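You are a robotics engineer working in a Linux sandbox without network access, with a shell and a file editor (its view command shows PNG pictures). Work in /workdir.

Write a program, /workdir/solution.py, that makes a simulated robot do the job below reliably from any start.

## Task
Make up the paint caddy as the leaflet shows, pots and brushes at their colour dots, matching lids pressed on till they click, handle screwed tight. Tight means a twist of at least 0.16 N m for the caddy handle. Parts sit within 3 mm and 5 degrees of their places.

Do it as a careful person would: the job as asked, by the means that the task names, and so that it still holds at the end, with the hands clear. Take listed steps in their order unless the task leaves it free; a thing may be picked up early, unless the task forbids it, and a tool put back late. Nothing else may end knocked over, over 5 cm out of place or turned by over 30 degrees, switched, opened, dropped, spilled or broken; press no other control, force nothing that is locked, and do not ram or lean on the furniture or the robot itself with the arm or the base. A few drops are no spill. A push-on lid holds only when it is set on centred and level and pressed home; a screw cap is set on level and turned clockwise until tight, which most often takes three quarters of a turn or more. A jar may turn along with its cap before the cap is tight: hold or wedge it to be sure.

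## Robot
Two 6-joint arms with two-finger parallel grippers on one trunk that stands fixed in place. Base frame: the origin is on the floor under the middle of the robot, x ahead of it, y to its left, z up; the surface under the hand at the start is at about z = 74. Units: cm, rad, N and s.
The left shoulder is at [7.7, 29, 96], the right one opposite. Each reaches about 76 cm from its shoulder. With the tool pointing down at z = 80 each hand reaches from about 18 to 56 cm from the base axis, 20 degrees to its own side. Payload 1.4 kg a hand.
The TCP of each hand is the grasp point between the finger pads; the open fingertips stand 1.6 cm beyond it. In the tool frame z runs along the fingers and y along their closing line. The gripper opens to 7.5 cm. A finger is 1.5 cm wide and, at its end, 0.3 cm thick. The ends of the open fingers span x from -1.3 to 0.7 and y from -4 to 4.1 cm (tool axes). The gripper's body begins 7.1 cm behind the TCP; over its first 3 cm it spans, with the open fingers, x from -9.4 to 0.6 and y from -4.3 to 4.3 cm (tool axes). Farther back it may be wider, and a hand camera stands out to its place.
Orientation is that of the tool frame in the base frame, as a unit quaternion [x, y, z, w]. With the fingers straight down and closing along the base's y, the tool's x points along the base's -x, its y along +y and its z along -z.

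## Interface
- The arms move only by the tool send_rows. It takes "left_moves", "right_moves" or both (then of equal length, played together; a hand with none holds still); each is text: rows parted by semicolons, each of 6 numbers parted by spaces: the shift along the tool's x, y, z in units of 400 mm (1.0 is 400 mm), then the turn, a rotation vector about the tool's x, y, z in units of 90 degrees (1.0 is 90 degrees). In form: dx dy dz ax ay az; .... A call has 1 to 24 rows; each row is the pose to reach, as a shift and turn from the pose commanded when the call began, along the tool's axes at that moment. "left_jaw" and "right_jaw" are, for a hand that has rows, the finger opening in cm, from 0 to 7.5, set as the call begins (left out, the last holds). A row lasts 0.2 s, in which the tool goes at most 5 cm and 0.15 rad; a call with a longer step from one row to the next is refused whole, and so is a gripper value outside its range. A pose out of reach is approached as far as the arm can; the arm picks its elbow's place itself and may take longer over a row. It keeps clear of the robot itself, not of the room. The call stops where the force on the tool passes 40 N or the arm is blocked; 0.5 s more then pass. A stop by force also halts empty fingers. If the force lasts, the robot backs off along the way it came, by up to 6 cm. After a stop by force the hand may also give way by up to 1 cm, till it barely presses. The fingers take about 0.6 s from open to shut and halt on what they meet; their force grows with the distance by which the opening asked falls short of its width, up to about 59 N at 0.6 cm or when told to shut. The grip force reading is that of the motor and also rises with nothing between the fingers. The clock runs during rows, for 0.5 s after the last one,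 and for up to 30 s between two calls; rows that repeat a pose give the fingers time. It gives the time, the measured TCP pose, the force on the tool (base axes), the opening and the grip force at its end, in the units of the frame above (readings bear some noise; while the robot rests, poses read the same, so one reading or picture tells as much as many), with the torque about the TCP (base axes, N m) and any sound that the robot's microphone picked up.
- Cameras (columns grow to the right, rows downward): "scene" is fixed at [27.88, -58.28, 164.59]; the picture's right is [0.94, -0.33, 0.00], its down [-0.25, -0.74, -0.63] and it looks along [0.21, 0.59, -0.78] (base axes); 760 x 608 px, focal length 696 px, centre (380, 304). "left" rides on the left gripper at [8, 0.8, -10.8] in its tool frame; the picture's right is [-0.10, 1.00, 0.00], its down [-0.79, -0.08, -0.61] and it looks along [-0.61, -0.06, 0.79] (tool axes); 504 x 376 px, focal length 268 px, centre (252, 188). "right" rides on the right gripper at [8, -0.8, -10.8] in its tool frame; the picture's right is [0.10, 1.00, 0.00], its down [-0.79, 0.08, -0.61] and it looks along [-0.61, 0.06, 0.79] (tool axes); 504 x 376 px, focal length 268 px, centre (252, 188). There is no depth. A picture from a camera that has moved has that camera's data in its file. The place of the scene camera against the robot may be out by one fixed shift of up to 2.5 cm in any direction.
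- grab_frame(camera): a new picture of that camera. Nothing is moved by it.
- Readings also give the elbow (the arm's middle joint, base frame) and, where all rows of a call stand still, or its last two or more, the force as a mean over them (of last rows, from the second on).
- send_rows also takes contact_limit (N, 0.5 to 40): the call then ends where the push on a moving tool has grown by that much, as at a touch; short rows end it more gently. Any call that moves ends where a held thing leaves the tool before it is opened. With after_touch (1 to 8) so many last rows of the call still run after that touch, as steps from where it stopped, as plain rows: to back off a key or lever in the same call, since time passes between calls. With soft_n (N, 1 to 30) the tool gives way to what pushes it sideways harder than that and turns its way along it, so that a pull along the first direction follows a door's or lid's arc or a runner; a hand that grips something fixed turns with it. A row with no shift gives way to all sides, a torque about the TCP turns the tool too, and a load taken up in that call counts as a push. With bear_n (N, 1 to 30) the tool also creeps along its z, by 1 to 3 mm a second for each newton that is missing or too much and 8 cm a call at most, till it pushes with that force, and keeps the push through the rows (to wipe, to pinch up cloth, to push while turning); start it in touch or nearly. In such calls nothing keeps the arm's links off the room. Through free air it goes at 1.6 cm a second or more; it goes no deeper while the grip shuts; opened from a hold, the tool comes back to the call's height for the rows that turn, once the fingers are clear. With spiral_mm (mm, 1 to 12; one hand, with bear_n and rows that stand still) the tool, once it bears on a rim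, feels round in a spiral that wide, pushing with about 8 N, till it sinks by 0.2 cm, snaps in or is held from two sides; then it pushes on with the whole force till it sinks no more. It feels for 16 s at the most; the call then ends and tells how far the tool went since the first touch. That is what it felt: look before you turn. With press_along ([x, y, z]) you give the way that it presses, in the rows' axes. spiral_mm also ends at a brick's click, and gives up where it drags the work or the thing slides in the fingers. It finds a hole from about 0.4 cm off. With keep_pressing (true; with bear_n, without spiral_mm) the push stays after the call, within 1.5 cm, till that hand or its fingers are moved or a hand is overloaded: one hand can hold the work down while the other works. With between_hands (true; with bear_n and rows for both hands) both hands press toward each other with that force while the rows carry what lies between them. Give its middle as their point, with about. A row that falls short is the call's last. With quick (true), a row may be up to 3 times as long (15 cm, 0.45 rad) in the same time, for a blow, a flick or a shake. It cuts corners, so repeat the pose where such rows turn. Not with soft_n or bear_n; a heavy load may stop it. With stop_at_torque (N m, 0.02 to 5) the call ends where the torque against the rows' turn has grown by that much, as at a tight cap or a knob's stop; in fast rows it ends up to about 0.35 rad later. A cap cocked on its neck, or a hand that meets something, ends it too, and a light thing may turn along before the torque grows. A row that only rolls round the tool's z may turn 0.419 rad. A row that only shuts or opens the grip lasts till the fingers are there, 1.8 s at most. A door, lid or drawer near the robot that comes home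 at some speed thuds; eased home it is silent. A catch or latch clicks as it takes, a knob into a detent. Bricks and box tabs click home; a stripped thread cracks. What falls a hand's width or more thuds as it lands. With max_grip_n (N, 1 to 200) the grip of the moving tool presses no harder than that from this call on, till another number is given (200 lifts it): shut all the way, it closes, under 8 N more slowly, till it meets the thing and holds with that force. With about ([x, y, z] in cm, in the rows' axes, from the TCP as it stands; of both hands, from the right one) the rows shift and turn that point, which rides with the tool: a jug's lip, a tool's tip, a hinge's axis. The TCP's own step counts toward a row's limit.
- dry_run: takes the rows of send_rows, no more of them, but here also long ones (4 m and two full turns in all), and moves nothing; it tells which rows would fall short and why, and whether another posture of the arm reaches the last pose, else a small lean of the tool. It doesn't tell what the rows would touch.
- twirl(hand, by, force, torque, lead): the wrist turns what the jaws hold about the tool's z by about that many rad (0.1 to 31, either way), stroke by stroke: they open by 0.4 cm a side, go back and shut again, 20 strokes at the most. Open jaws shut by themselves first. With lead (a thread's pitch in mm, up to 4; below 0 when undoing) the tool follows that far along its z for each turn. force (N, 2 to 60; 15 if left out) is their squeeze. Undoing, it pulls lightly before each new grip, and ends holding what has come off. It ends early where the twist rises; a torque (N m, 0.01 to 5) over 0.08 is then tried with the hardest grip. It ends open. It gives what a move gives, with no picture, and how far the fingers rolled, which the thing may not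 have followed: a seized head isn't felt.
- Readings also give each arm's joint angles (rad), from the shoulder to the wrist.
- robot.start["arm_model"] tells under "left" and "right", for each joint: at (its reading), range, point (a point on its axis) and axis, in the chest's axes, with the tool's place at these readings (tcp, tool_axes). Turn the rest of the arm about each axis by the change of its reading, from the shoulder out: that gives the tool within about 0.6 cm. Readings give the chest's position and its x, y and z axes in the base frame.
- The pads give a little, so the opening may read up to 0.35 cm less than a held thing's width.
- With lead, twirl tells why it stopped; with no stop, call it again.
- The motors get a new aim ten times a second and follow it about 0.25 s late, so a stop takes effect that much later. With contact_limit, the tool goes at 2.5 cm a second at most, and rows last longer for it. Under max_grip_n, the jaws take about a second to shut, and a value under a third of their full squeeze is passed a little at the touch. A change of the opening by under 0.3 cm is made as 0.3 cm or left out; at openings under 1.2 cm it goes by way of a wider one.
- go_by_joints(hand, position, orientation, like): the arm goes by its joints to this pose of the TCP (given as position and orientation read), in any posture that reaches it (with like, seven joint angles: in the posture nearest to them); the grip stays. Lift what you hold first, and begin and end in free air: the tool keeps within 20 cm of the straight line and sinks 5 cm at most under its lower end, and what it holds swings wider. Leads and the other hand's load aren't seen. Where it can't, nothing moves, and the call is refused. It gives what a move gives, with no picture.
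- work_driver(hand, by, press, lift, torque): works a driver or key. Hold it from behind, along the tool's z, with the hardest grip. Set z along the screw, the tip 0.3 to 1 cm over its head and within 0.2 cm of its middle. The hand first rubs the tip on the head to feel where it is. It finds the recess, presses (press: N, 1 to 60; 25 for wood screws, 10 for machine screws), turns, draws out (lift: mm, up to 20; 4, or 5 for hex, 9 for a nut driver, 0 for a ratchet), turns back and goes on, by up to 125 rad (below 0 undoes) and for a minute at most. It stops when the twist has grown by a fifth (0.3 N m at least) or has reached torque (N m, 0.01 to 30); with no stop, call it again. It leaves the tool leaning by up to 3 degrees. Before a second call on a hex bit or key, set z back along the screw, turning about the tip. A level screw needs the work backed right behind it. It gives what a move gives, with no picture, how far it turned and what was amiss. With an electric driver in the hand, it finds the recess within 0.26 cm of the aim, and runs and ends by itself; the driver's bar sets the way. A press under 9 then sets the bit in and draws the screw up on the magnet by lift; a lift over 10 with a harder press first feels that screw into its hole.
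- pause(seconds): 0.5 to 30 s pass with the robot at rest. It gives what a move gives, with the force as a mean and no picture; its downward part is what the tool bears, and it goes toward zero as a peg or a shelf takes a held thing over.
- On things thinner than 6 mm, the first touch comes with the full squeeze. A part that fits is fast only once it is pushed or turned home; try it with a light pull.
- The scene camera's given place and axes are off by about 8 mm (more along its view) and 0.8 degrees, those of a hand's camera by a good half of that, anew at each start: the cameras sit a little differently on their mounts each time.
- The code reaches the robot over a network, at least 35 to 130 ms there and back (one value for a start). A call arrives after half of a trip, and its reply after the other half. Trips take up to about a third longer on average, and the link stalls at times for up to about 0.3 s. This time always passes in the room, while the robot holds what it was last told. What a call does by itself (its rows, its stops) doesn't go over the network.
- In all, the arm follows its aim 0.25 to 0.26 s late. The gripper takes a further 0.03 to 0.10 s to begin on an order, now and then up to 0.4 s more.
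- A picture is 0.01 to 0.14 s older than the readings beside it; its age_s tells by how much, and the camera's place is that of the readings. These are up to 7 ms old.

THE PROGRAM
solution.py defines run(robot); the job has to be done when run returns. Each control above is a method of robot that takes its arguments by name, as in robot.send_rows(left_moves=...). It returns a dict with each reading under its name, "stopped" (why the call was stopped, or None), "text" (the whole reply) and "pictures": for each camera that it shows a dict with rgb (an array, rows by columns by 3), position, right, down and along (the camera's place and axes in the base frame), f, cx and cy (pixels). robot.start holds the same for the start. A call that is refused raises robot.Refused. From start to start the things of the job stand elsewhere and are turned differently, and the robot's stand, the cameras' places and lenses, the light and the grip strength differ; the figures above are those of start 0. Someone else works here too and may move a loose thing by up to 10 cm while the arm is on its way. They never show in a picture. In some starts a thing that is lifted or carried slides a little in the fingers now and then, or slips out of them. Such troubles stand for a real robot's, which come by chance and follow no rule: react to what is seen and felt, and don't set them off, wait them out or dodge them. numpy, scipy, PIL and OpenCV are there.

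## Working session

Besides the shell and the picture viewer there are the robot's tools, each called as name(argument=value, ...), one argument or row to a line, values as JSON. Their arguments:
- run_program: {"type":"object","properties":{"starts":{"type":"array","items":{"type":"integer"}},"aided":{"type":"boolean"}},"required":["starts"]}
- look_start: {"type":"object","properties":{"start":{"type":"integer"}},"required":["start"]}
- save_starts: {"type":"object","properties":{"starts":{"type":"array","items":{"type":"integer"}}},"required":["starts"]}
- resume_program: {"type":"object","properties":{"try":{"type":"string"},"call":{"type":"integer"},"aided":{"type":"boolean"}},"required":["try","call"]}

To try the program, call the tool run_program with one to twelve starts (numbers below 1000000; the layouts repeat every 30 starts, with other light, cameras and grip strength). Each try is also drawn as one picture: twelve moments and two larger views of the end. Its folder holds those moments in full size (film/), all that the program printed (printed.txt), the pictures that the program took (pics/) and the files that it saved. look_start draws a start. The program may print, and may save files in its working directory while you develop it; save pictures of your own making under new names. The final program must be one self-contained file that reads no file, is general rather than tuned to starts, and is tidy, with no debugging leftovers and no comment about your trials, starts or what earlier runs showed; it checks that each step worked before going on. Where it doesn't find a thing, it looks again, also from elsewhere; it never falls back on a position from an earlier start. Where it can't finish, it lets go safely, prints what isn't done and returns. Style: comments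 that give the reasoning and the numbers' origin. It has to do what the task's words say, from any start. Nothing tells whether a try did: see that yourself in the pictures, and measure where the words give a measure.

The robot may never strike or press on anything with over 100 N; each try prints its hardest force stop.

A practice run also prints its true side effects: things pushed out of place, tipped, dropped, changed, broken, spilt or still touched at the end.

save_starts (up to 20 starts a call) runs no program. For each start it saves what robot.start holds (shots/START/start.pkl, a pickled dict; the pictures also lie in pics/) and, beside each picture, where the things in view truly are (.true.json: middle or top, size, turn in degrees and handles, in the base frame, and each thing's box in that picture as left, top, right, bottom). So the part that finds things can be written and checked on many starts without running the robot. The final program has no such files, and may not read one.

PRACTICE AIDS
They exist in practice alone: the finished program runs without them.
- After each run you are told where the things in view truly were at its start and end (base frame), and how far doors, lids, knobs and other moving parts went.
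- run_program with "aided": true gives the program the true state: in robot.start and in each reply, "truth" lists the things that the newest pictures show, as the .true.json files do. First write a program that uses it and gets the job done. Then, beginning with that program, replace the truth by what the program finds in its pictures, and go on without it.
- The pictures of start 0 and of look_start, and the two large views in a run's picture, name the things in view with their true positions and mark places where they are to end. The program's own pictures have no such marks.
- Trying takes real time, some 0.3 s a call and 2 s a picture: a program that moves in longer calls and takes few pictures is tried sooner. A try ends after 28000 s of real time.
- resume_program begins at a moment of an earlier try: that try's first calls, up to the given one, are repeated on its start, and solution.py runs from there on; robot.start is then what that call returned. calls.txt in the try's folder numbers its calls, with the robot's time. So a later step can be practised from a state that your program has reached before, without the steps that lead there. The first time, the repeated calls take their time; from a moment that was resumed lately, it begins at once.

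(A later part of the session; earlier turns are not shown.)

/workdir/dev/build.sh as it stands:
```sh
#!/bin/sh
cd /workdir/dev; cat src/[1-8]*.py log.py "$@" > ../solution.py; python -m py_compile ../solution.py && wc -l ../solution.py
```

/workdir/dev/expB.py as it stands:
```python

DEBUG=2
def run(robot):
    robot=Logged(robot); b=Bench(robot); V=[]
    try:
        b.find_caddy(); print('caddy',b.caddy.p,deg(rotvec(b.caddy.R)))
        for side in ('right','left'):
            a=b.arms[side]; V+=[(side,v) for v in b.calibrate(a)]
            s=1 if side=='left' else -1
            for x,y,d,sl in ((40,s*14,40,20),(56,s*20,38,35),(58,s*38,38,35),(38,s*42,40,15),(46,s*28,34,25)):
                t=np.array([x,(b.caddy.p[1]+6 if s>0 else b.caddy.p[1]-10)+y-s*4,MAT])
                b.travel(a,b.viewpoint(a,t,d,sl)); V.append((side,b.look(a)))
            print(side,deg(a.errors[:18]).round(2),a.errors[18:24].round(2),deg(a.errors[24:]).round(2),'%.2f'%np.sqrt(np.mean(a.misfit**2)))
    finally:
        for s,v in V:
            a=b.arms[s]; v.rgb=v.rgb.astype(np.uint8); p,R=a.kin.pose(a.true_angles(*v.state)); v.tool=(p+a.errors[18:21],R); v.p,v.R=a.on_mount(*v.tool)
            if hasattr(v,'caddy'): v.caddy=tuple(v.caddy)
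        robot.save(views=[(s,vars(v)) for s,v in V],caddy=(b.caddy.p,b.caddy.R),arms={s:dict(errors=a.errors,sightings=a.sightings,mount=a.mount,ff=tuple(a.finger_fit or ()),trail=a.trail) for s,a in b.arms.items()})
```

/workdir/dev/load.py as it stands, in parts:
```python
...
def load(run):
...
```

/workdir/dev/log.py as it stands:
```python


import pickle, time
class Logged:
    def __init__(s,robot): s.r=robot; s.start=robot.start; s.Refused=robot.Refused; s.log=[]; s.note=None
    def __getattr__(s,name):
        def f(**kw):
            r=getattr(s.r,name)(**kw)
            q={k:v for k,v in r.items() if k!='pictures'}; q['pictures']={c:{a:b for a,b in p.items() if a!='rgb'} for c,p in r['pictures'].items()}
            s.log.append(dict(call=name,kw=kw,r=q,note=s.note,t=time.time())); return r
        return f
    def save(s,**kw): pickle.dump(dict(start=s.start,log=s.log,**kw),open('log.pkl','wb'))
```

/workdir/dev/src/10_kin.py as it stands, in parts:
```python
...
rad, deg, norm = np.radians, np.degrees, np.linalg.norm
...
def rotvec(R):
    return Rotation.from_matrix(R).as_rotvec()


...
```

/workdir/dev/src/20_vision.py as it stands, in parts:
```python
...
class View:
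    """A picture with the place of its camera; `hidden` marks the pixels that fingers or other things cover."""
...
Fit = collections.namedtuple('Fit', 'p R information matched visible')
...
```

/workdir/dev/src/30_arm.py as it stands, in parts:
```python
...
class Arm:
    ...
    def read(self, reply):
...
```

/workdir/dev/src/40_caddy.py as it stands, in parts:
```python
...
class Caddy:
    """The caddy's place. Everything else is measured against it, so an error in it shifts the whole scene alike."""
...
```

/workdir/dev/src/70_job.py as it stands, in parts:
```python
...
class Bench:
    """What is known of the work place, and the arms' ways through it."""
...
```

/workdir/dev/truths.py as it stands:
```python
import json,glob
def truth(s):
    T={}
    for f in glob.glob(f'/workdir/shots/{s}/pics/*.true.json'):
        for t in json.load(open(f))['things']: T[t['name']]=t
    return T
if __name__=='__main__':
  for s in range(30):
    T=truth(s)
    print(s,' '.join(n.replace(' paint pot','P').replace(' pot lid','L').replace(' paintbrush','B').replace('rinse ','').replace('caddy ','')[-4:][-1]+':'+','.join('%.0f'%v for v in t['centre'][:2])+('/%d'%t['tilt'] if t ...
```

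run_program(
  starts=[0,2],
)

```text
start 0: the program ran to its end; ended at 64 s after 47 calls; force stops 0; side effects: none; picture: runs/009_start0/film.png
truly, at the start (base frame, cm): white paint pot middle [50.2, 37.4, 77.0], turned -49.0 degrees; yellow paint pot middle [33.0, 27.7, 76.1], turned -119.0 degrees; red paint pot middle [46.6, 51.7, 77.0], turned 37.0 degrees; blue paint pot middle [55.9, 28.6, 77.0], turned -81.0 degrees; green paint pot middle [27.5, 39.2, 76.1], turned -1.0 degrees; black paint pot middle [53.5, 48.0, 77.0], turned 158.0 degrees; orange paintbrush middle [61.2, -16.0, 83.3], turned -90.0 degrees; purple paintbrush middle [61.2, -12.0, 83.3], turned -90.0 degrees; teal paintbrush middle [61.2, -20.0, 83.3], turned -90.0 degrees; rinse beaker middle [68.0, -13.8, 78.2], turned 75.0 degrees; white pot lid middle [42.9, -23.3, 75.2], turned -19.0 degrees; yellow pot lid middle [54.2, -12.0, 75.4], turned -90.0 degrees; red pot lid middle [49.8, -34.0, 75.4], turned -170.0 degrees; blue pot lid middle [54.2, -28.0, 75.4], turned -90.0 degrees; green pot lid middle [33.1, -15.9, 74.5], turned -22.0 degrees; black pot lid middle [54.2, -20.0, 75.4], turned -90.0 degrees
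truly, at the end (base frame, cm): white paint pot middle [50.2, 37.4, 77.0], turned -49.0 degrees; yellow paint pot middle [33.0, 27.7, 76.1], turned -119.0 degrees; red paint pot middle [46.6, 51.7, 77.0], turned 37.0 degrees; blue paint pot middle [55.9, 28.6, 77.0], turned -81.0 degrees; green paint pot middle [27.5, 39.2, 76.1], turned -1.0 degrees; black paint pot middle [53.5, 48.0, 77.0], turned 158.0 degrees; orange paintbrush middle [61.2, -16.0, 83.3], turned -90.0 degrees; purple paintbrush middle [61.2, -12.0, 83.3], turned -90.0 degrees; teal paintbrush middle [61.2, -20.0, 83.3], turned -90.0 degrees; rinse beaker middle [68.0, -13.8, 78.2], turned 75.0 degrees; white pot lid middle [42.9, -23.3, 75.2], turned -19.0 degrees; yellow pot lid middle [54.2, -12.0, 75.4], turned -90.0 degrees; red pot lid middle [49.8, -34.0, 75.4], turned -170.0 degrees; blue pot lid middle [54.2, -28.0, 75.4], turned -90.0 degrees; green pot lid middle [33.1, -15.9, 74.5], turned -22.0 degrees; black pot lid middle [54.2, -20.0, 75.4], turned -90.0 degrees
caddy [54.01077499 11.34272018 77.3       ] [0.         0.         0.13356997]
  look right 314 350 [2.25 3.61 2.57] [ 3.  -3.5 -3.7]
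  look right 342 378 [0.22 0.24 0.18] [ 0.1 -0.8  0. ]
  look right 279 313 [-1.22 -0.29  0.34] [ 0.3 -0.3  0.1]
  look right 350 394 [-0.53  0.18 -0.46] [-0.4  0.7  0.3]
  look right 91 332 [-0.34  0.31  0.81] [ 0.9 -0.6 -0.1]
  look right 294 322 [-0.16  0.17 -0.29] [-0.3 -0.   0.3]
  look right 7 7 [ 0.31 -0.14 -0.01] [-0.1 -0.  -0. ]
  look right 358 390 [ 0.3  -0.17 -0.43] [-0.3 -0.2  0.2]
  look right 64 67 [-0.08  0.18 -0.09] [-0.1 -0.4 -0.1]
  look right 111 123 [ 0.09  0.17 -0.07] [ 0.2 -0.2  0.2]
  look right 292 322 [ 0.13  0.02 -0.12] [-0.1 -0.1  0.1]
right [-0.75  0.36  0.77  5.73 -0.98 -3.86  0.    0.17 -0.62  0.41  0.6  -0.
 -0.   -0.07  0.02  0.09 -0.05  0.02] [ 0.44 -2.44 -0.6  -0.72 -0.23  0.77] [ 0.05  0.33 -0.29] 1.21
  look left 403 403 [2.17 1.1  0.3 ] [ 0.5 -1.6 -2.7]
  look left 367 369 [-0.16 -0.13 -0.17] [-0.1 -0.1 -0.7]
  look left 376 379 [-0.23  0.34  0.52] [ 0.7 -0.7  0.5]
  look left 383 383 [ 0.13  0.1  -0.09] [ 0.4 -0.5  0.3]
  look left 363 369 [ 0.13  0.01 -0.46] [0.1 0.5 0.1]
  look left 339 341 [-0.06 -0.05  0.  ] [-0.5 -0.   0.3]
  look left 295 295 [ 0.04  0.04 -0.31] [ 0.4  0.  -0.2]
  look left 276 277 [-0.   -0.16 -0.19] [ 0.2 -0.1  0.1]
  look left 0 0 [0. 0. 0.] [0. 0. 0.]
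  look left 0 0 [0. 0. 0.] [0. 0. 0.]
  look left 146 146 [ 0.03 -0.   -0.45] [ 0.8 -0.1 -0. ]
left [ 0.54 -1.74 -2.45  2.2   1.14 -2.4  -0.    0.12  0.66  0.71  0.41 -0.
  0.07  0.01  0.08  0.06  0.04  0.07] [ 0.06 -1.82 -0.89  0.37 -0.   -0.12] [ 0.2  -0.01  0.06] 1.33

start 2: the program ran to its end; ended at 71 s after 50 calls; force stops 0; side effects: none; picture: runs/009_start2/film.png
truly, at the start (base frame, cm): white paint pot middle [52.6, 32.8, 77.0], turned -62.0 degrees; yellow paint pot middle [39.7, 26.3, 75.8], turned 86.0 degrees; red paint pot middle [37.3, 43.0, 76.1], turned -47.0 degrees; blue paint pot middle [52.8, 22.4, 77.0], turned 42.0 degrees; green paint pot middle [31.0, 30.5, 76.1], turned 64.0 degrees; black paint pot middle [54.5, 44.1, 77.0], turned 163.0 degrees; orange paintbrush middle [61.2, -21.0, 83.3], turned -90.0 degrees; purple paintbrush middle [61.2, -17.0, 83.3], turned -90.0 degrees; teal paintbrush middle [61.2, -25.0, 83.3], turned -90.0 degrees; rinse beaker middle [68.7, -35.7, 78.2], turned 119.0 degrees; white pot lid middle [28.6, -16.1, 74.5], turned 142.0 degrees; yellow pot lid middle [53.7, -19.2, 75.4], turned 153.0 degrees; red pot lid middle [40.8, -31.0, 74.5], turned 74.0 degrees; blue pot lid middle [54.3, -35.9, 75.4], turned 93.0 degrees; green pot lid middle [39.4, -18.4, 74.5], turned 41.0 degrees; black pot lid middle [48.3, -26.9, 75.4], turned -144.0 degrees
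truly, at the end (base frame, cm): white paint pot middle [52.6, 32.8, 77.0], turned -62.0 degrees; yellow paint pot middle [39.7, 26.3, 75.8], turned 86.0 degrees; red paint pot middle [37.3, 43.0, 76.1], turned -47.0 degrees; blue paint pot middle [52.8, 22.4, 77.0], turned 42.0 degrees; green paint pot middle [31.0, 30.5, 76.1], turned 64.0 degrees; black paint pot middle [54.5, 44.1, 77.0], turned 163.0 degrees; orange paintbrush middle [61.2, -21.0, 83.3], turned -90.0 degrees; purple paintbrush middle [61.2, -17.0, 83.3], turned -90.0 degrees; teal paintbrush middle [61.2, -25.0, 83.3], turned -90.0 degrees; rinse beaker middle [68.7, -35.7, 78.2], turned 119.0 degrees; white pot lid middle [28.6, -16.1, 74.5], turned 142.0 degrees; yellow pot lid middle [53.7, -19.2, 75.4], turned 153.0 degrees; red pot lid middle [40.8, -31.0, 74.5], turned 74.0 degrees; blue pot lid middle [54.3, -35.9, 75.4], turned 93.0 degrees; green pot lid middle [39.4, -18.4, 74.5], turned 41.0 degrees; black pot lid middle [48.3, -26.9, 75.4], turned -144.0 degrees
caddy [58.93481587  6.78310456 77.3       ] [0.         0.         0.09752932]
  look right 378 394 [-3.53  1.27 -0.87] [-1.3  0.8 -3. ]
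  look right 346 366 [0.19 0.14 0.28] [-0.  -0.5 -0. ]
  look right 299 328 [-0.17  0.34  0.94] [ 0.4 -0.5 -0.4]
  look right 337 375 [ 0.14 -0.21  0.33] [ 0.2  0.7 -0.4]
  look right 374 398 [-0.14 -0.2  -0.96] [-0.3  1.2 -0.3]
  look right 287 341 [-0.25  0.13 -0.17] [-0.5  0.2  0.4]
  look right 5 5 [0.   0.41 0.49] [ 0.3  0.2 -0.2]
  look right 359 385 [ 0.27  0.12 -0.16] [-0.2 -0.7  0.2]
  look right 86 87 [-0.72  0.38 -0.37] [-0.1 -0.2  0.1]
  look right 11 11 [-0.32  0.27 -0.08] [ 0.1 -0.1 -0.2]
  look right 310 336 [0.02 0.41 0.05] [ 0.1 -0.4  0.5]
right [-0.82 -0.76 -1.04 -0.57 -1.78 -3.64 -0.    0.15  0.2   0.58  0.52 -0.
 -0.01 -0.08  0.08 -0.06  0.01 -0.05] [ 3.61 -1.93 -0.22  0.25 -0.36 -0.02] [-0.18 -0.14  0.12] 1.46
  look left 401 417 [-2.81  0.54  1.2 ] [-1.4 -3.1 -0.5]
  look left 360 362 [-0.24 -0.19 -0.11] [-0.3 -0.9  0.1]
  look left 365 368 [-0.17  0.26  0.65] [-0.  -0.6  0.3]
  look left 400 403 [0.17 0.05 0.29] [-0.1 -0.4  0.2]
  look left 327 331 [ 0.17  0.19 -0.2 ] [0.7 0.2 0.5]
  look left 328 342 [-0.08  0.09  0.  ] [-0.1  0.1  0.1]
  look left 129 129 [-0.01  0.03 -0.43] [ 0.2  0.4 -0.2]
  look left 362 365 [ 0.   -0.19 -0.32] [ 0.2  0.  -0.1]
  look left 6 6 [-0.51 -0.17 -0.35] [-0.2  0.2  0.2]
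  look left 0 0 [0. 0. 0.] [0. 0. 0.]
  look left 217 219 [ 0.07 -0.29 -0.21] [ 0.3 -0.  -0.1]
left [ 0.26  0.15 -3.26  4.17  0.03 -0.45 -0.    0.03  0.66  0.93  1.36  0.
  0.09 -0.04  0.07  0.03  0.09  0.08] [ 5.55 -1.6  -0.85  0.   -0.4   0.22] [ 0.33 -0.16  0.36] 1.03
```

```bash
cd /workdir/dev; sed -i 's/^DEBUG=2/DEBUG=0/; /print(side,deg/d; s/; print(.caddy.,.*$//' expB.py; ./build.sh expB.py
```

```text
809 ../solution.py
```

run_program(
  starts=[3,4,8,10,13,20,22,23,25,27,28,29],
)

```text
start 3: the program ran to its end; ended at 61 s after 47 calls; force stops 0; side effects: none; picture: runs/010_start3/film.png
truly, at the start (base frame, cm): white paint pot middle [50.7, 36.5, 77.0], turned -5.0 degrees; yellow paint pot middle [39.5, 26.5, 75.8], turned -86.0 degrees; red paint pot middle [36.0, 46.9, 76.1], turned 99.0 degrees; blue paint pot middle [51.2, 30.6, 77.0], turned 21.0 degrees; green paint pot middle [42.0, 36.9, 76.5], turned -125.0 degrees; black paint pot middle [54.0, 44.7, 77.0], turned 111.0 degrees; orange paintbrush middle [61.2, -16.0, 83.3], turned -90.0 degrees; purple paintbrush middle [61.2, -12.0, 83.3], turned -90.0 degrees; teal paintbrush middle [61.2, -20.0, 83.3], turned -90.0 degrees; rinse beaker middle [66.9, -13.8, 78.2], turned -12.0 degrees; white pot lid middle [35.7, -8.0, 74.5], turned 128.0 degrees; yellow pot lid middle [54.2, -12.0, 75.4], turned -90.0 degrees; red pot lid middle [27.9, -24.9, 74.5], turned -93.0 degrees; blue pot lid middle [53.4, -32.7, 75.4], turned -49.0 degrees; green pot lid middle [43.0, -14.1, 75.2], turned 33.0 degrees; black pot lid middle [50.7, -19.1, 75.4], turned 119.0 degrees
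truly, at the end (base frame, cm): white paint pot middle [50.7, 36.5, 77.0], turned -5.0 degrees; yellow paint pot middle [39.5, 26.5, 75.8], turned -86.0 degrees; red paint pot middle [36.0, 46.9, 76.1], turned 99.0 degrees; blue paint pot middle [51.2, 30.6, 77.0], turned 21.0 degrees; green paint pot middle [42.0, 36.9, 76.5], turned -125.0 degrees; black paint pot middle [54.0, 44.7, 77.0], turned 111.0 degrees; orange paintbrush middle [61.2, -16.0, 83.3], turned -90.0 degrees; purple paintbrush middle [61.2, -12.0, 83.3], turned -90.0 degrees; teal paintbrush middle [61.2, -20.0, 83.3], turned -90.0 degrees; rinse beaker middle [66.9, -13.8, 78.2], turned -12.0 degrees; white pot lid middle [35.7, -8.0, 74.5], turned 128.0 degrees; yellow pot lid middle [54.2, -12.0, 75.4], turned -90.0 degrees; red pot lid middle [27.9, -24.9, 74.5], turned -93.0 degrees; blue pot lid middle [53.4, -32.7, 75.4], turned -49.0 degrees; green pot lid middle [43.0, -14.1, 75.2], turned 33.0 degrees; black pot lid middle [50.7, -19.1, 75.4], turned 119.0 degrees

start 4: the program ran to its end; ended at 70 s after 50 calls; force stops 0; side effects: none; picture: runs/010_start4/film.png
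truly, at the start (base frame, cm): white paint pot middle [53.4, 26.1, 77.0], turned 105.0 degrees; yellow paint pot middle [44.7, 21.9, 77.0], turned -151.0 degrees; red paint pot middle [48.3, 40.4, 77.0], turned 38.0 degrees; blue paint pot middle [54.7, 20.0, 77.0], turned -90.0 degrees; green paint pot middle [35.4, 25.0, 76.1], turned -23.0 degrees; black paint pot middle [54.9, 47.7, 75.8], turned 176.0 degrees; orange paintbrush middle [61.2, -26.0, 83.3], turned -90.0 degrees; purple paintbrush middle [61.2, -22.0, 83.3], turned -90.0 degrees; teal paintbrush middle [61.2, -30.0, 83.3], turned -90.0 degrees; rinse beaker middle [66.3, -36.4, 78.2], turned -135.0 degrees; white pot lid middle [46.3, -26.8, 75.4], turned -164.0 degrees; yellow pot lid middle [53.9, -23.7, 75.4], turned -82.0 degrees; red pot lid middle [34.6, -41.7, 74.5], turned 72.0 degrees; blue pot lid middle [54.2, -38.0, 75.4], turned -90.0 degrees; green pot lid middle [35.0, -4.4, 74.5], turned -74.0 degrees; black pot lid middle [52.9, -30.7, 75.4], turned 8.0 degrees
truly, at the end (base frame, cm): white paint pot middle [53.4, 26.1, 77.0], turned 105.0 degrees; yellow paint pot middle [44.7, 21.9, 77.0], turned -151.0 degrees; red paint pot middle [48.3, 40.4, 77.0], turned 38.0 degrees; blue paint pot middle [54.7, 20.0, 77.0], turned -90.0 degrees; green paint pot middle [35.4, 25.0, 76.1], turned -23.0 degrees; black paint pot middle [54.9, 47.7, 75.8], turned 176.0 degrees; orange paintbrush middle [61.2, -26.0, 83.3], turned -90.0 degrees; purple paintbrush middle [61.2, -22.0, 83.3], turned -90.0 degrees; teal paintbrush middle [61.2, -30.0, 83.3], turned -90.0 degrees; rinse beaker middle [66.3, -36.4, 78.2], turned -135.0 degrees; white pot lid middle [46.3, -26.8, 75.4],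 turned -164.0 degrees; yellow pot lid middle [53.9, -23.7, 75.4], turned -82.0 degrees; red pot lid middle [34.6, -41.7, 74.5], turned 72.0 degrees; blue pot lid middle [54.2, -38.0, 75.4], turned -90.0 degrees; black pot lid middle [52.9, -30.7, 75.4], turned 8.0 degrees; caddy handle middle [61.9, 32.9, 76.2], turned 129.0 degrees

start 8: the program ran to its end; ended at 69 s after 50 calls; force stops 0; side effects: none; picture: runs/010_start8/film.png
truly, at the start (base frame, cm): white paint pot middle [52.2, 38.7, 77.0], turned 24.0 degrees; yellow paint pot middle [38.3, 28.6, 76.1], turned 147.0 degrees; red paint pot middle [33.6, 49.2, 76.1], turned 145.0 degrees; blue paint pot middle [51.7, 30.3, 77.0], turned -122.0 degrees; green paint pot middle [39.1, 41.4, 75.8], turned 84.0 degrees; black paint pot middle [48.7, 48.7, 77.0], turned 79.0 degrees; orange paintbrush middle [61.2, -16.0, 83.3], turned -90.0 degrees; purple paintbrush middle [61.2, -12.0, 83.3], turned -90.0 degrees; teal paintbrush middle [61.2, -20.0, 83.3], turned -90.0 degrees; rinse beaker middle [69.3, -26.3, 78.2], turned -84.0 degrees; white pot lid middle [32.0, -9.4, 74.5], turned -41.0 degrees; yellow pot lid middle [54.2, -12.0, 75.4], turned -90.0 degrees; red pot lid middle [35.6, -25.2, 74.5], turned 98.0 degrees; blue pot lid middle [54.2, -28.0, 75.4], turned -90.0 degrees; green pot lid middle [46.7, -12.0, 75.4], turned -90.0 degrees; black pot lid middle [54.2, -20.0, 75.4], turned -90.0 degrees
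truly, at the end (base frame, cm): white paint pot middle [52.2, 38.7, 77.0], turned 24.0 degrees; yellow paint pot middle [38.3, 28.6, 76.1], turned 147.0 degrees; red paint pot middle [33.6, 49.2, 76.1], turned 145.0 degrees; blue paint pot middle [51.7, 30.3, 77.0], turned -122.0 degrees; green paint pot middle [39.1, 41.4, 75.8], turned 84.0 degrees; black paint pot middle [48.7, 48.7, 77.0], turned 79.0 degrees; orange paintbrush middle [61.2, -16.0, 83.3], turned -90.0 degrees; purple paintbrush middle [61.2, -12.0, 83.3], turned -90.0 degrees; teal paintbrush middle [61.2, -20.0, 83.3], turned -90.0 degrees; rinse beaker middle [69.3, -26.3, 78.2], turned -84.0 degrees; white pot lid middle [32.0, -9.4, 74.5], turned -41.0 degrees; yellow pot lid middle [54.2, -12.0, 75.4], turned -90.0 degrees; red pot lid middle [35.6, -25.2, 74.5], turned 98.0 degrees; blue pot lid middle [54.2, -28.0, 75.4], turned -90.0 degrees; green pot lid middle [46.7, -12.0, 75.4], turned -90.0 degrees; black pot lid middle [54.2, -20.0, 75.4], turned -90.0 degrees

start 10: the program ran to its end; ended at 61 s after 47 calls; force stops 0; side effects: none; picture: runs/010_start10/film.png
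truly, at the start (base frame, cm): white paint pot middle [54.9, 38.6, 77.0], turned 95.0 degrees; yellow paint pot middle [39.0, 34.7, 75.8], turned 84.0 degrees; red paint pot middle [47.1, 49.1, 77.0], turned 1.0 degrees; blue paint pot middle [54.6, 31.1, 77.0], turned 93.0 degrees; green paint pot middle [32.0, 33.6, 76.1], turned -94.0 degrees; black paint pot middle [51.6, 57.3, 77.0], turned 69.0 degrees; orange paintbrush middle [61.2, -11.0, 83.3], turned -90.0 degrees; purple paintbrush middle [61.2, -7.0, 83.3], turned -90.0 degrees; teal paintbrush middle [61.2, -15.0, 83.3], turned -90.0 degrees; rinse beaker middle [71.1, -10.1, 78.2], turned 73.0 degrees; white pot lid middle [38.5, -18.5, 74.5], turned 158.0 degrees; yellow pot lid middle [54.2, -7.0, 75.4], turned -90.0 degrees; red pot lid middle [50.2, -30.2, 75.4], turned 58.0 degrees; blue pot lid middle [54.2, -23.0, 75.4], turned -90.0 degrees; green pot lid middle [40.3, -11.8, 74.5], turned 3.0 degrees; black pot lid middle [55.0, -16.8, 75.4], turned -128.0 degrees
truly, at the end (base frame, cm): white paint pot middle [54.9, 38.6, 77.0], turned 95.0 degrees; yellow paint pot middle [39.0, 34.7, 75.8], turned 84.0 degrees; red paint pot middle [47.1, 49.1, 77.0], turned 1.0 degrees; blue paint pot middle [54.6, 31.1, 77.0], turned 93.0 degrees; green paint pot middle [32.0, 33.6, 76.1], turned -94.0 degrees; black paint pot middle [51.6, 57.3, 77.0], turned 69.0 degrees; orange paintbrush middle [61.2, -11.0, 83.3], turned -90.0 degrees; purple paintbrush middle [61.2, -7.0, 83.3], turned -90.0 degrees; teal paintbrush middle [61.2, -15.0, 83.3], turned -90.0 degrees; rinse beaker middle [71.1, -10.1, 78.2], turned 73.0 degrees; white pot lid middle [38.5, -18.5, 74.5], turned 158.0 degrees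; yellow pot lid middle [54.2, -7.0, 75.4], turned -90.0 degrees; red pot lid middle [50.2, -30.2, 75.4], turned 58.0 degrees; blue pot lid middle [54.2, -23.0, 75.4], turned -90.0 degrees; green pot lid middle [40.3, -11.8, 74.5], turned 3.0 degrees; black pot lid middle [55.0, -16.8, 75.4], turned -128.0 degrees

start 13: the program ran to its end; ended at 69 s after 50 calls; force stops 0; side effects: none; picture: runs/010_start13/film.png
truly, at the start (base frame, cm): white paint pot middle [55.1, 36.2, 77.0], turned -177.0 degrees; yellow paint pot middle [46.7, 30.0, 77.0], turned -90.0 degrees; red paint pot middle [34.6, 34.0, 76.1], turned 62.0 degrees; blue paint pot middle [54.7, 30.0, 77.0], turned -90.0 degrees; green paint pot middle [49.3, 35.4, 77.0], turned -109.0 degrees; black paint pot middle [56.0, 49.5, 77.0], turned -84.0 degrees; orange paintbrush middle [61.2, -16.0, 83.3], turned -90.0 degrees; purple paintbrush middle [61.2, -12.0, 83.3], turned -90.0 degrees; teal paintbrush middle [61.2, -20.0, 83.3], turned -90.0 degrees; rinse beaker middle [67.0, -14.3, 78.2], turned -115.0 degrees; white pot lid middle [35.0, -9.1, 74.5], turned 113.0 degrees; yellow pot lid middle [54.2, -12.0, 75.4], turned -90.0 degrees; red pot lid middle [36.6, -21.9, 74.5], turned -146.0 degrees; blue pot lid middle [49.8, -35.3, 75.4], turned -12.0 degrees; green pot lid middle [45.3, -10.8, 75.4], turned 108.0 degrees; black pot lid middle [53.1, -21.0, 75.4], turned 57.0 degrees
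truly, at the end (base frame, cm): white paint pot middle [55.1, 36.2, 77.0], turned -177.0 degrees; yellow paint pot middle [46.7, 30.0, 77.0], turned -90.0 degrees; red paint pot middle [34.6, 34.0, 76.1], turned 62.0 degrees; blue paint pot middle [54.7, 30.0, 77.0], turned -90.0 degrees; green paint pot middle [49.3, 35.4, 77.0], turned -109.0 degrees; black paint pot middle [56.0, 49.5, 77.0], turned -84.0 degrees; orange paintbrush middle [61.2, -16.0, 83.3], turned -90.0 degrees; purple paintbrush middle [61.2, -12.0, 83.3], turned -90.0 degrees; teal paintbrush middle [61.2, -20.0, 83.3], turned -90.0 degrees; rinse beaker middle [67.0, -14.3, 78.2], turned -115.0 degrees; white pot lid middle [35.0, -9.1, 74.5], turned 113.0 degrees; red pot lid middle [36.6, -21.9, 74.5], turned -146.0 degrees; blue pot lid middle [49.8, -35.3, 75.4], turned -12.0 degrees; green pot lid middle [45.3, -10.8, 75.4], turned 108.0 degrees; black pot lid middle [53.1, -21.0, 75.4], turned 57.0 degrees; caddy handle middle [71.1, 36.3, 76.2], turned 3.0 degrees

start 20: the program ran to its end; ended at 65 s after 47 calls; force stops 0; side effects: none; picture: runs/010_start20/film.png
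truly, at the start (base frame, cm): white paint pot middle [53.4, 35.8, 77.0], turned 101.0 degrees; yellow paint pot middle [44.1, 27.1, 77.0], turned -33.0 degrees; red paint pot middle [39.4, 48.0, 75.8], turned -94.0 degrees; blue paint pot middle [54.7, 30.0, 77.0], turned -90.0 degrees; green paint pot middle [30.7, 21.9, 76.1], turned -122.0 degrees; orange paintbrush middle [61.2, -16.0, 83.3], turned -90.0 degrees; purple paintbrush middle [61.2, -12.0, 83.3], turned -90.0 degrees; teal paintbrush middle [61.2, -20.0, 83.3], turned -90.0 degrees; rinse beaker middle [70.0, -27.8, 78.2], turned 49.0 degrees; white pot lid middle [47.6, -16.2, 75.4], turned 177.0 degrees; yellow pot lid middle [55.4, -10.5, 75.4], turned -159.0 degrees; red pot lid middle [28.2, -15.9, 74.5], turned -14.0 degrees; blue pot lid middle [51.9, -29.3, 75.4], turned -70.0 degrees; green pot lid middle [31.3, -6.1, 74.5], turned -171.0 degrees; black pot lid middle [54.2, -20.0, 75.4], turned -90.0 degrees; caddy handle middle [62.3, 41.1, 76.2], turned 8.0 degrees
truly, at the end (base frame, cm): white paint pot middle [53.4, 35.8, 77.0], turned 101.0 degrees; yellow paint pot middle [44.1, 27.1, 77.0], turned -33.0 degrees; red paint pot middle [39.4, 48.0, 75.8], turned -94.0 degrees; blue paint pot middle [54.7, 30.0, 77.0], turned -90.0 degrees; green paint pot middle [30.7, 21.9, 76.1], turned -122.0 degrees; black paint pot middle [57.0, 56.7, 75.8], turned -4.0 degrees; orange paintbrush middle [61.2, -16.0, 83.3], turned -90.0 degrees; purple paintbrush middle [61.2, -12.0, 83.3], turned -90.0 degrees; teal paintbrush middle [61.2, -20.0, 83.3], turned -90.0 degrees; rinse beaker middle [70.0, -27.8, 78.2], turned 49.0 degrees; white pot lid middle [47.6, -16.2, 75.4], turned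 177.0 degrees; yellow pot lid middle [55.4, -10.5, 75.4], turned -159.0 degrees; red pot lid middle [28.2, -15.9, 74.5], turned -14.0 degrees; blue pot lid middle [51.9, -29.3, 75.4], turned -70.0 degrees; green pot lid middle [31.3, -6.1, 74.5], turned -171.0 degrees; black pot lid middle [54.2, -20.0, 75.4], turned -90.0 degrees

start 22: the program ran to its end; ended at 69 s after 50 calls; force stops 0; side effects: none; picture: runs/010_start22/film.png
truly, at the start (base frame, cm): white paint pot middle [55.0, 30.3, 77.0], turned -5.0 degrees; yellow paint pot middle [47.3, 23.7, 77.0], turned 40.0 degrees; red paint pot middle [42.0, 40.0, 76.5], turned 33.0 degrees; blue paint pot middle [54.7, 25.0, 77.0], turned -90.0 degrees; green paint pot middle [46.7, 33.0, 77.0], turned -90.0 degrees; black paint pot middle [51.2, 40.1, 77.0], turned 89.0 degrees; orange paintbrush middle [61.2, -21.0, 83.3], turned -90.0 degrees; purple paintbrush middle [61.2, -17.0, 83.3], turned -90.0 degrees; teal paintbrush middle [61.2, -25.0, 83.3], turned -90.0 degrees; rinse beaker middle [68.1, -32.3, 78.2], turned 21.0 degrees; white pot lid middle [44.6, -26.6, 75.4], turned 113.0 degrees; yellow pot lid middle [54.2, -17.0, 75.4], turned -90.0 degrees; red pot lid middle [44.8, -36.0, 75.4], turned -101.0 degrees; blue pot lid middle [52.4, -37.7, 75.4], turned -115.0 degrees; green pot lid middle [43.1, -18.7, 75.2], turned -90.0 degrees; black pot lid middle [53.3, -22.8, 75.4], turned -111.0 degrees
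truly, at the end (base frame, cm): white paint pot middle [55.0, 30.3, 77.0], turned -5.0 degrees; yellow paint pot middle [47.3, 23.7, 77.0], turned 40.0 degrees; red paint pot middle [42.0, 40.0, 76.5], turned 33.0 degrees; blue paint pot middle [54.7, 25.0, 77.0], turned -90.0 degrees; green paint pot middle [46.7, 33.0, 77.0], turned -90.0 degrees; black paint pot middle [51.2, 40.1, 77.0], turned 89.0 degrees; orange paintbrush middle [61.2, -21.0, 83.3], turned -90.0 degrees; purple paintbrush middle [61.2, -17.0, 83.3], turned -90.0 degrees; teal paintbrush middle [61.2, -25.0, 83.3], turned -90.0 degrees; rinse beaker middle [68.1, -32.3, 78.2], turned 21.0 degrees; white pot lid middle [44.6, -26.6, 75.4], turned 113.0 degrees; yellow pot lid middle [54.2, -17.0, 75.4], turned -90.0 degrees; red pot lid middle [44.8, -36.0, 75.4], turned -101.0 degrees; blue pot lid middle [52.4, -37.7, 75.4], turned -115.0 degrees; green pot lid middle [43.1, -18.7, 75.2], turned -90.0 degrees; black pot lid middle [53.3, -22.8, 75.4], turned -111.0 degrees

start 23: the program ran to its end; ended at 61 s after 47 calls; force stops 0; side effects: none; picture: runs/010_start23/film.png
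truly, at the start (base frame, cm): white paint pot middle [54.7, 38.0, 77.0], turned -90.0 degrees; yellow paint pot middle [24.9, 20.9, 76.1], turned 10.0 degrees; red paint pot middle [37.2, 43.5, 76.1], turned 68.0 degrees; blue paint pot middle [48.6, 31.9, 77.0], turned -83.0 degrees; green paint pot middle [46.7, 38.0, 77.0], turned -90.0 degrees; black paint pot middle [55.7, 49.8, 77.0], turned -108.0 degrees; orange paintbrush middle [61.2, -16.0, 83.3], turned -90.0 degrees; purple paintbrush middle [61.2, -12.0, 83.3], turned -90.0 degrees; teal paintbrush middle [61.2, -20.0, 83.3], turned -90.0 degrees; rinse beaker middle [71.0, -22.8, 78.2], turned 18.0 degrees; white pot lid middle [29.4, -16.5, 74.5], turned 37.0 degrees; yellow pot lid middle [54.2, -10.6, 75.4], turned 57.0 degrees; red pot lid middle [46.5, -35.5, 75.3], turned 43.0 degrees; blue pot lid middle [55.4, -35.6, 75.2], turned 153.0 degrees; green pot lid middle [32.3, -7.2, 74.5], turned -153.0 degrees; black pot lid middle [50.9, -18.5, 75.4], turned -93.0 degrees
truly, at the end (base frame, cm): white paint pot middle [54.7, 38.0, 77.0], turned -90.0 degrees; yellow paint pot middle [24.9, 20.9, 76.1], turned 10.0 degrees; red paint pot middle [37.2, 43.5, 76.1], turned 68.0 degrees; blue paint pot middle [48.6, 31.9, 77.0], turned -83.0 degrees; green paint pot middle [46.7, 38.0, 77.0], turned -90.0 degrees; black paint pot middle [55.7, 49.8, 77.0], turned -108.0 degrees; orange paintbrush middle [61.2, -16.0, 83.3], turned -90.0 degrees; purple paintbrush middle [61.2, -12.0, 83.3], turned -90.0 degrees; teal paintbrush middle [61.2, -20.0, 83.3], turned -90.0 degrees; rinse beaker middle [71.0, -22.8, 78.2], turned 18.0 degrees; white pot lid middle [29.4, -16.5, 74.5], turned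 37.0 degrees; yellow pot lid middle [54.2, -10.6, 75.4], turned 57.0 degrees; red pot lid middle [46.5, -35.5, 75.3], turned 43.0 degrees; blue pot lid middle [55.4, -35.6, 75.2], turned 153.0 degrees; green pot lid middle [32.3, -7.2, 74.5], turned -153.0 degrees; black pot lid middle [50.9, -18.5, 75.4], turned -93.0 degrees

start 25: the program ran to its end; ended at 68 s after 50 calls; force stops 0; side effects: none; picture: runs/010_start25/film.png
truly, at the start (base frame, cm): white paint pot middle [54.7, 43.0, 77.0], turned -90.0 degrees; yellow paint pot middle [46.7, 35.0, 77.0], turned -90.0 degrees; red paint pot middle [27.8, 43.8, 76.1], turned 102.0 degrees; blue paint pot middle [54.7, 35.0, 77.0], turned -90.0 degrees; green paint pot middle [46.7, 43.0, 77.0], turned -90.0 degrees; black paint pot middle [48.6, 56.8, 77.0], turned -180.0 degrees; orange paintbrush middle [61.2, -11.0, 83.3], turned -90.0 degrees; purple paintbrush middle [61.2, -7.0, 83.3], turned -90.0 degrees; teal paintbrush middle [61.2, -15.0, 83.3], turned -90.0 degrees; rinse beaker middle [62.2, -20.5, 78.2], turned 41.0 degrees; white pot lid middle [45.9, -17.8, 75.4], turned -122.0 degrees; yellow pot lid middle [53.4, -7.9, 75.4], turned -145.0 degrees; red pot lid middle [46.3, -25.4, 75.4], turned 110.0 degrees; blue pot lid middle [55.1, -28.5, 75.4], turned -163.0 degrees; green pot lid middle [45.7, -10.3, 75.4], turned 103.0 degrees; black pot lid middle [54.2, -15.0, 75.4], turned -90.0 degrees
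truly, at the end (base frame, cm): white paint pot middle [54.7, 43.0, 77.0], turned -90.0 degrees; yellow paint pot middle [46.7, 35.0, 77.0], turned -90.0 degrees; red paint pot middle [27.8, 43.8, 76.1], turned 102.0 degrees; blue paint pot middle [54.7, 35.0, 77.0], turned -90.0 degrees; green paint pot middle [46.7, 43.0, 77.0], turned -90.0 degrees; black paint pot middle [48.6, 56.8, 77.0], turned -180.0 degrees; orange paintbrush middle [61.2, -11.0, 83.3], turned -90.0 degrees; purple paintbrush middle [61.2, -7.0, 83.3], turned -90.0 degrees; teal paintbrush middle [61.2, -15.0, 83.3], turned -90.0 degrees; rinse beaker middle [62.2, -20.5, 78.2], turned 41.0 degrees; white pot lid middle [45.9, -17.8, 75.4], turned -122.0 degrees; yellow pot lid middle [53.4, -7.9, 75.4], turned -145.0 degrees; red pot lid middle [46.3, -25.4, 75.4], turned 110.0 degrees; blue pot lid middle [55.1, -28.5, 75.4], turned -163.0 degrees; black pot lid middle [54.2, -15.0, 75.4], turned -90.0 degrees; caddy handle middle [69.7, 44.8, 76.2], turned 128.0 degrees

start 27: the program ran to its end; ended at 66 s after 47 calls; force stops 0; side effects: none; picture: runs/010_start27/film.png
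truly, at the start (base frame, cm): white paint pot middle [52.2, 39.8, 77.0], turned -140.0 degrees; yellow paint pot middle [43.9, 32.8, 77.0], turned 122.0 degrees; red paint pot middle [39.6, 49.9, 75.8], turned 92.0 degrees; blue paint pot middle [52.8, 28.1, 77.0], turned 89.0 degrees; green paint pot middle [34.9, 33.4, 76.1], turned 121.0 degrees; black paint pot middle [53.1, 57.7, 75.8], turned 2.0 degrees; orange paintbrush middle [61.2, -16.0, 83.3], turned -90.0 degrees; purple paintbrush middle [61.2, -12.0, 83.3], turned -90.0 degrees; teal paintbrush middle [61.2, -20.0, 83.3], turned -90.0 degrees; rinse beaker middle [61.1, -25.5, 78.2], turned -178.0 degrees; white pot lid middle [32.2, -18.6, 74.5], turned 140.0 degrees; yellow pot lid middle [54.2, -12.0, 75.4], turned -90.0 degrees; red pot lid middle [42.3, -27.1, 75.1], turned -82.0 degrees; blue pot lid middle [52.4, -31.4, 75.4], turned -64.0 degrees; green pot lid middle [36.3, -10.6, 74.5], turned -126.0 degrees; black pot lid middle [54.2, -20.0, 75.4], turned -90.0 degrees
truly, at the end (base frame, cm): white paint pot middle [52.2, 39.8, 77.0], turned -140.0 degrees; yellow paint pot middle [43.9, 32.8, 77.0], turned 122.0 degrees; red paint pot middle [39.6, 49.9, 75.8], turned 92.0 degrees; blue paint pot middle [52.8, 28.1, 77.0], turned 89.0 degrees; green paint pot middle [34.9, 33.4, 76.1], turned 121.0 degrees; black paint pot middle [53.1, 57.7, 75.8], turned 2.0 degrees; orange paintbrush middle [61.2, -16.0, 83.3], turned -90.0 degrees; purple paintbrush middle [61.2, -12.0, 83.3], turned -90.0 degrees; teal paintbrush middle [61.2, -20.0, 83.3], turned -90.0 degrees; rinse beaker middle [61.1, -25.5, 78.2], turned -178.0 degrees; white pot lid middle [32.2, -18.6, 74.5], turned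 140.0 degrees; yellow pot lid middle [54.2, -12.0, 75.4], turned -90.0 degrees; red pot lid middle [42.3, -27.1, 75.1], turned -82.0 degrees; blue pot lid middle [52.4, -31.4, 75.4], turned -64.0 degrees; green pot lid middle [36.3, -10.6, 74.5], turned -126.0 degrees; black pot lid middle [54.2, -20.0, 75.4], turned -90.0 degrees

start 28: the program ran to its end; ended at 70 s after 50 calls; force stops 0; side effects: none; picture: runs/010_start28/film.png
truly, at the start (base frame, cm): white paint pot middle [53.6, 32.3, 77.0], turned -175.0 degrees; yellow paint pot middle [44.9, 23.3, 77.0], turned -13.0 degrees; red paint pot middle [45.3, 38.5, 77.0], turned 122.0 degrees; green paint pot middle [44.2, 29.1, 77.0], turned -11.0 degrees; black paint pot middle [51.3, 46.2, 77.0], turned -96.0 degrees; orange paintbrush middle [61.2, -21.0, 83.3], turned -90.0 degrees; purple paintbrush middle [61.2, -17.0, 83.3], turned -90.0 degrees; teal paintbrush middle [61.2, -25.0, 83.3], turned -90.0 degrees; rinse beaker middle [65.4, -37.9, 78.2], turned 55.0 degrees; white pot lid middle [42.9, -27.2, 75.2], turned 3.0 degrees; yellow pot lid middle [54.2, -17.0, 75.4], turned -90.0 degrees; red pot lid middle [42.1, -34.0, 75.0], turned 52.0 degrees; blue pot lid middle [49.3, -33.1, 75.4], turned -139.0 degrees; green pot lid middle [39.8, -2.9, 74.5], turned 82.0 degrees; black pot lid middle [49.2, -24.0, 75.4], turned -130.0 degrees; caddy handle middle [67.6, 30.9, 76.2], turned -127.0 degrees
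truly, at the end (base frame, cm): white paint pot middle [53.6, 32.3, 77.0], turned -175.0 degrees; yellow paint pot middle [44.9, 23.3, 77.0], turned -13.0 degrees; red paint pot middle [45.3, 38.5, 77.0], turned 122.0 degrees; blue paint pot middle [54.7, 25.0, 77.0], turned -90.0 degrees; green paint pot middle [44.2, 29.1, 77.0], turned -11.0 degrees; black paint pot middle [51.3, 46.2, 77.0], turned -96.0 degrees; orange paintbrush middle [61.2, -21.0, 83.3], turned -90.0 degrees; purple paintbrush middle [61.2, -17.0, 83.3], turned -90.0 degrees; teal paintbrush middle [61.2, -25.0, 83.3], turned -90.0 degrees; rinse beaker middle [65.4, -37.9, 78.2], turned 55.0 degrees; white pot lid middle [42.9, -27.2, 75.2], turned 3.0 degrees; yellow pot lid middle [54.2, -17.0, 75.4], turned -90.0 degrees; red pot lid middle [42.1, -34.0, 75.0], turned 52.0 degrees; blue pot lid middle [49.3, -33.1, 75.4], turned -139.0 degrees; black pot lid middle [49.2, -24.0, 75.4], turned -130.0 degrees; caddy handle middle [67.6, 30.9, 76.2], turned -127.0 degrees

start 29: the program ran to its end; ended at 69 s after 50 calls; force stops 0; side effects: none; picture: runs/010_start29/film.png
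truly, at the start (base frame, cm): white paint pot middle [55.0, 45.1, 77.0], turned -85.0 degrees; yellow paint pot middle [34.0, 22.4, 76.1], turned 110.0 degrees; red paint pot middle [39.2, 59.3, 75.8], turned 85.0 degrees; blue paint pot middle [54.7, 40.0, 77.0], turned -90.0 degrees; green paint pot middle [44.6, 42.5, 77.0], turned 63.0 degrees; black paint pot middle [51.5, 50.4, 77.0], turned 170.0 degrees; orange paintbrush middle [61.2, -6.0, 83.3], turned -90.0 degrees; purple paintbrush middle [61.2, -2.0, 83.3], turned -90.0 degrees; teal paintbrush middle [61.2, -10.0, 83.3], turned -90.0 degrees; rinse beaker middle [62.0, -16.2, 78.2], turned 74.0 degrees; white pot lid middle [32.5, 0.5, 74.5], turned 19.0 degrees; yellow pot lid middle [52.6, -2.6, 75.4], turned -112.0 degrees; red pot lid middle [30.9, -18.2, 74.5], turned 134.0 degrees; blue pot lid middle [52.4, -18.4, 75.4], turned -54.0 degrees; green pot lid middle [46.7, -2.0, 75.4], turned -90.0 degrees; black pot lid middle [49.2, -9.5, 75.4], turned -32.0 degrees
truly, at the end (base frame, cm): white paint pot middle [55.0, 45.1, 77.0], turned -85.0 degrees; yellow paint pot middle [34.0, 22.4, 76.1], turned 110.0 degrees; red paint pot middle [39.2, 59.3, 75.8], turned 85.0 degrees; blue paint pot middle [54.7, 40.0, 77.0], turned -90.0 degrees; green paint pot middle [44.6, 42.5, 77.0], turned 63.0 degrees; black paint pot middle [51.5, 50.4, 77.0], turned 170.0 degrees; orange paintbrush middle [61.2, -6.0, 83.3], turned -90.0 degrees; purple paintbrush middle [61.2, -2.0, 83.3], turned -90.0 degrees; teal paintbrush middle [61.2, -10.0, 83.3], turned -90.0 degrees; rinse beaker middle [62.0, -16.2, 78.2], turned 74.0 degrees; white pot lid middle [32.5, 0.5, 74.5], turned 19.0 degrees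; yellow pot lid middle [52.6, -2.6, 75.4], turned -112.0 degrees; red pot lid middle [30.9, -18.2, 74.5], turned 134.0 degrees; blue pot lid middle [52.4, -18.4, 75.4], turned -54.0 degrees; green pot lid middle [46.7, -2.0, 75.4], turned -90.0 degrees; black pot lid middle [49.2, -9.5, 75.4], turned -32.0 degrees
```

```bash
cd /workdir/dev; cat > env.py <<'E'
import sys,glob,pickle,time,json
for f in sorted(glob.glob('/workdir/dev/src/[1-8]*.py')): exec(compile(open(f).read(),f,'exec'))
from truths import truth
np.set_printoptions(precision=2,suppress=True,linewidth=200)
DEBUG=0
class Rb:
    def __init__(s,st): s.start=st
def mkview(d):
    v=View.__new__(View); v.__dict__.update(d); v.rgb=v.rgb.astype(np.float32); return v
def loadrun(d):
    L=pickle.load(open(d+'/log.pkl','rb')); b=Bench(Rb(L['start']))
    b.caddy=Caddy(L['caddy'][0][:2],rotvec(L['caddy'][1])[2])
    for s,a in b.arms.items():
        A=L['arms'][s]; a.errors=A['errors']; a.sightings=A['sightings']; a.finger_fit=Fit(*A['ff']) if A['ff'] else None
    return L,b
E
cat > t8.py <<'E'
from env import *
D=[]
for d in sorted(glob.glob('../runs/009*')+glob.glob('../runs/010*')):
    L,b=loadrun(d)
    for s,a in b.arms.items(): D.append((s,a))
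pickle.dump([(s,dict(kin=vars(a.kin),mount=a.mount,sight=a.sightings,ff=tuple(a.finger_fit),errors=a.errors)) for s,a in D],open('cal.pkl','wb'))
for side in('left','right'):
    E=np.array([a.errors for s,a in D if s==side]); E[:,:18]=deg(E[:,:18]); E[:,24:]=deg(E[:,24:])
    print(side,E.mean(0),'\n',E.std(0))
    print(np.array([a.mount[0] for s,a in D if s==side]).std(0),np.array([a.mount[0]+a.errors[21:24] for s,a in D if s==side]).std(0),np.array([a.mount[0]+a.errors[21:24] for s,a in D if s==side]).mean(0))
    print(np.mean([deg(np.array([x[0] for x in a.sightings])).std(0) for s,a in D if s==side],0))
E
python t8.py
```

```text
left [-0.43 -0.76 -3.03  2.46 -0.2  -0.39 -0.    0.07  0.61  0.62  0.61  0.    0.03  0.    0.07  0.04  0.06  0.08  1.81 -0.21 -0.94  0.12 -0.03  0.13  0.03  0.07 -0.05] 
 [1.97 0.53 1.08 2.24 0.84 2.12 0.   0.02 0.21 0.31 0.42 0.   0.04 0.04 0.02 0.04 0.07 0.04 1.82 1.68 0.19 0.42 0.26 0.47 0.28 0.28 0.21]
[0.05 0.05 0.06] [0.42 0.27 0.45] [  8.11   0.77 -10.71]
[18.53 19.74 27.2  19.8  10.83 18.66]
right [-1.   -0.15 -1.58  0.59  0.2  -0.97  0.    0.07  0.24  0.84  0.31  0.   -0.01 -0.01  0.03  0.04  0.01  0.02  0.31 -0.35 -0.51  0.07 -0.02  0.14  0.07  0.09  0.16] 
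 [1.97 0.56 0.98 1.92 1.99 2.83 0.   0.04 0.26 0.33 0.46 0.   0.06 0.04 0.03 0.04 0.05 0.06 2.32 1.52 0.23 0.37 0.23 0.42 0.33 0.31 0.19]
[0.05 0.05 0.02] [0.38 0.22 0.41] [  8.07  -0.78 -10.64]
[17.   14.04 22.9  17.56  9.19 12.92]
```

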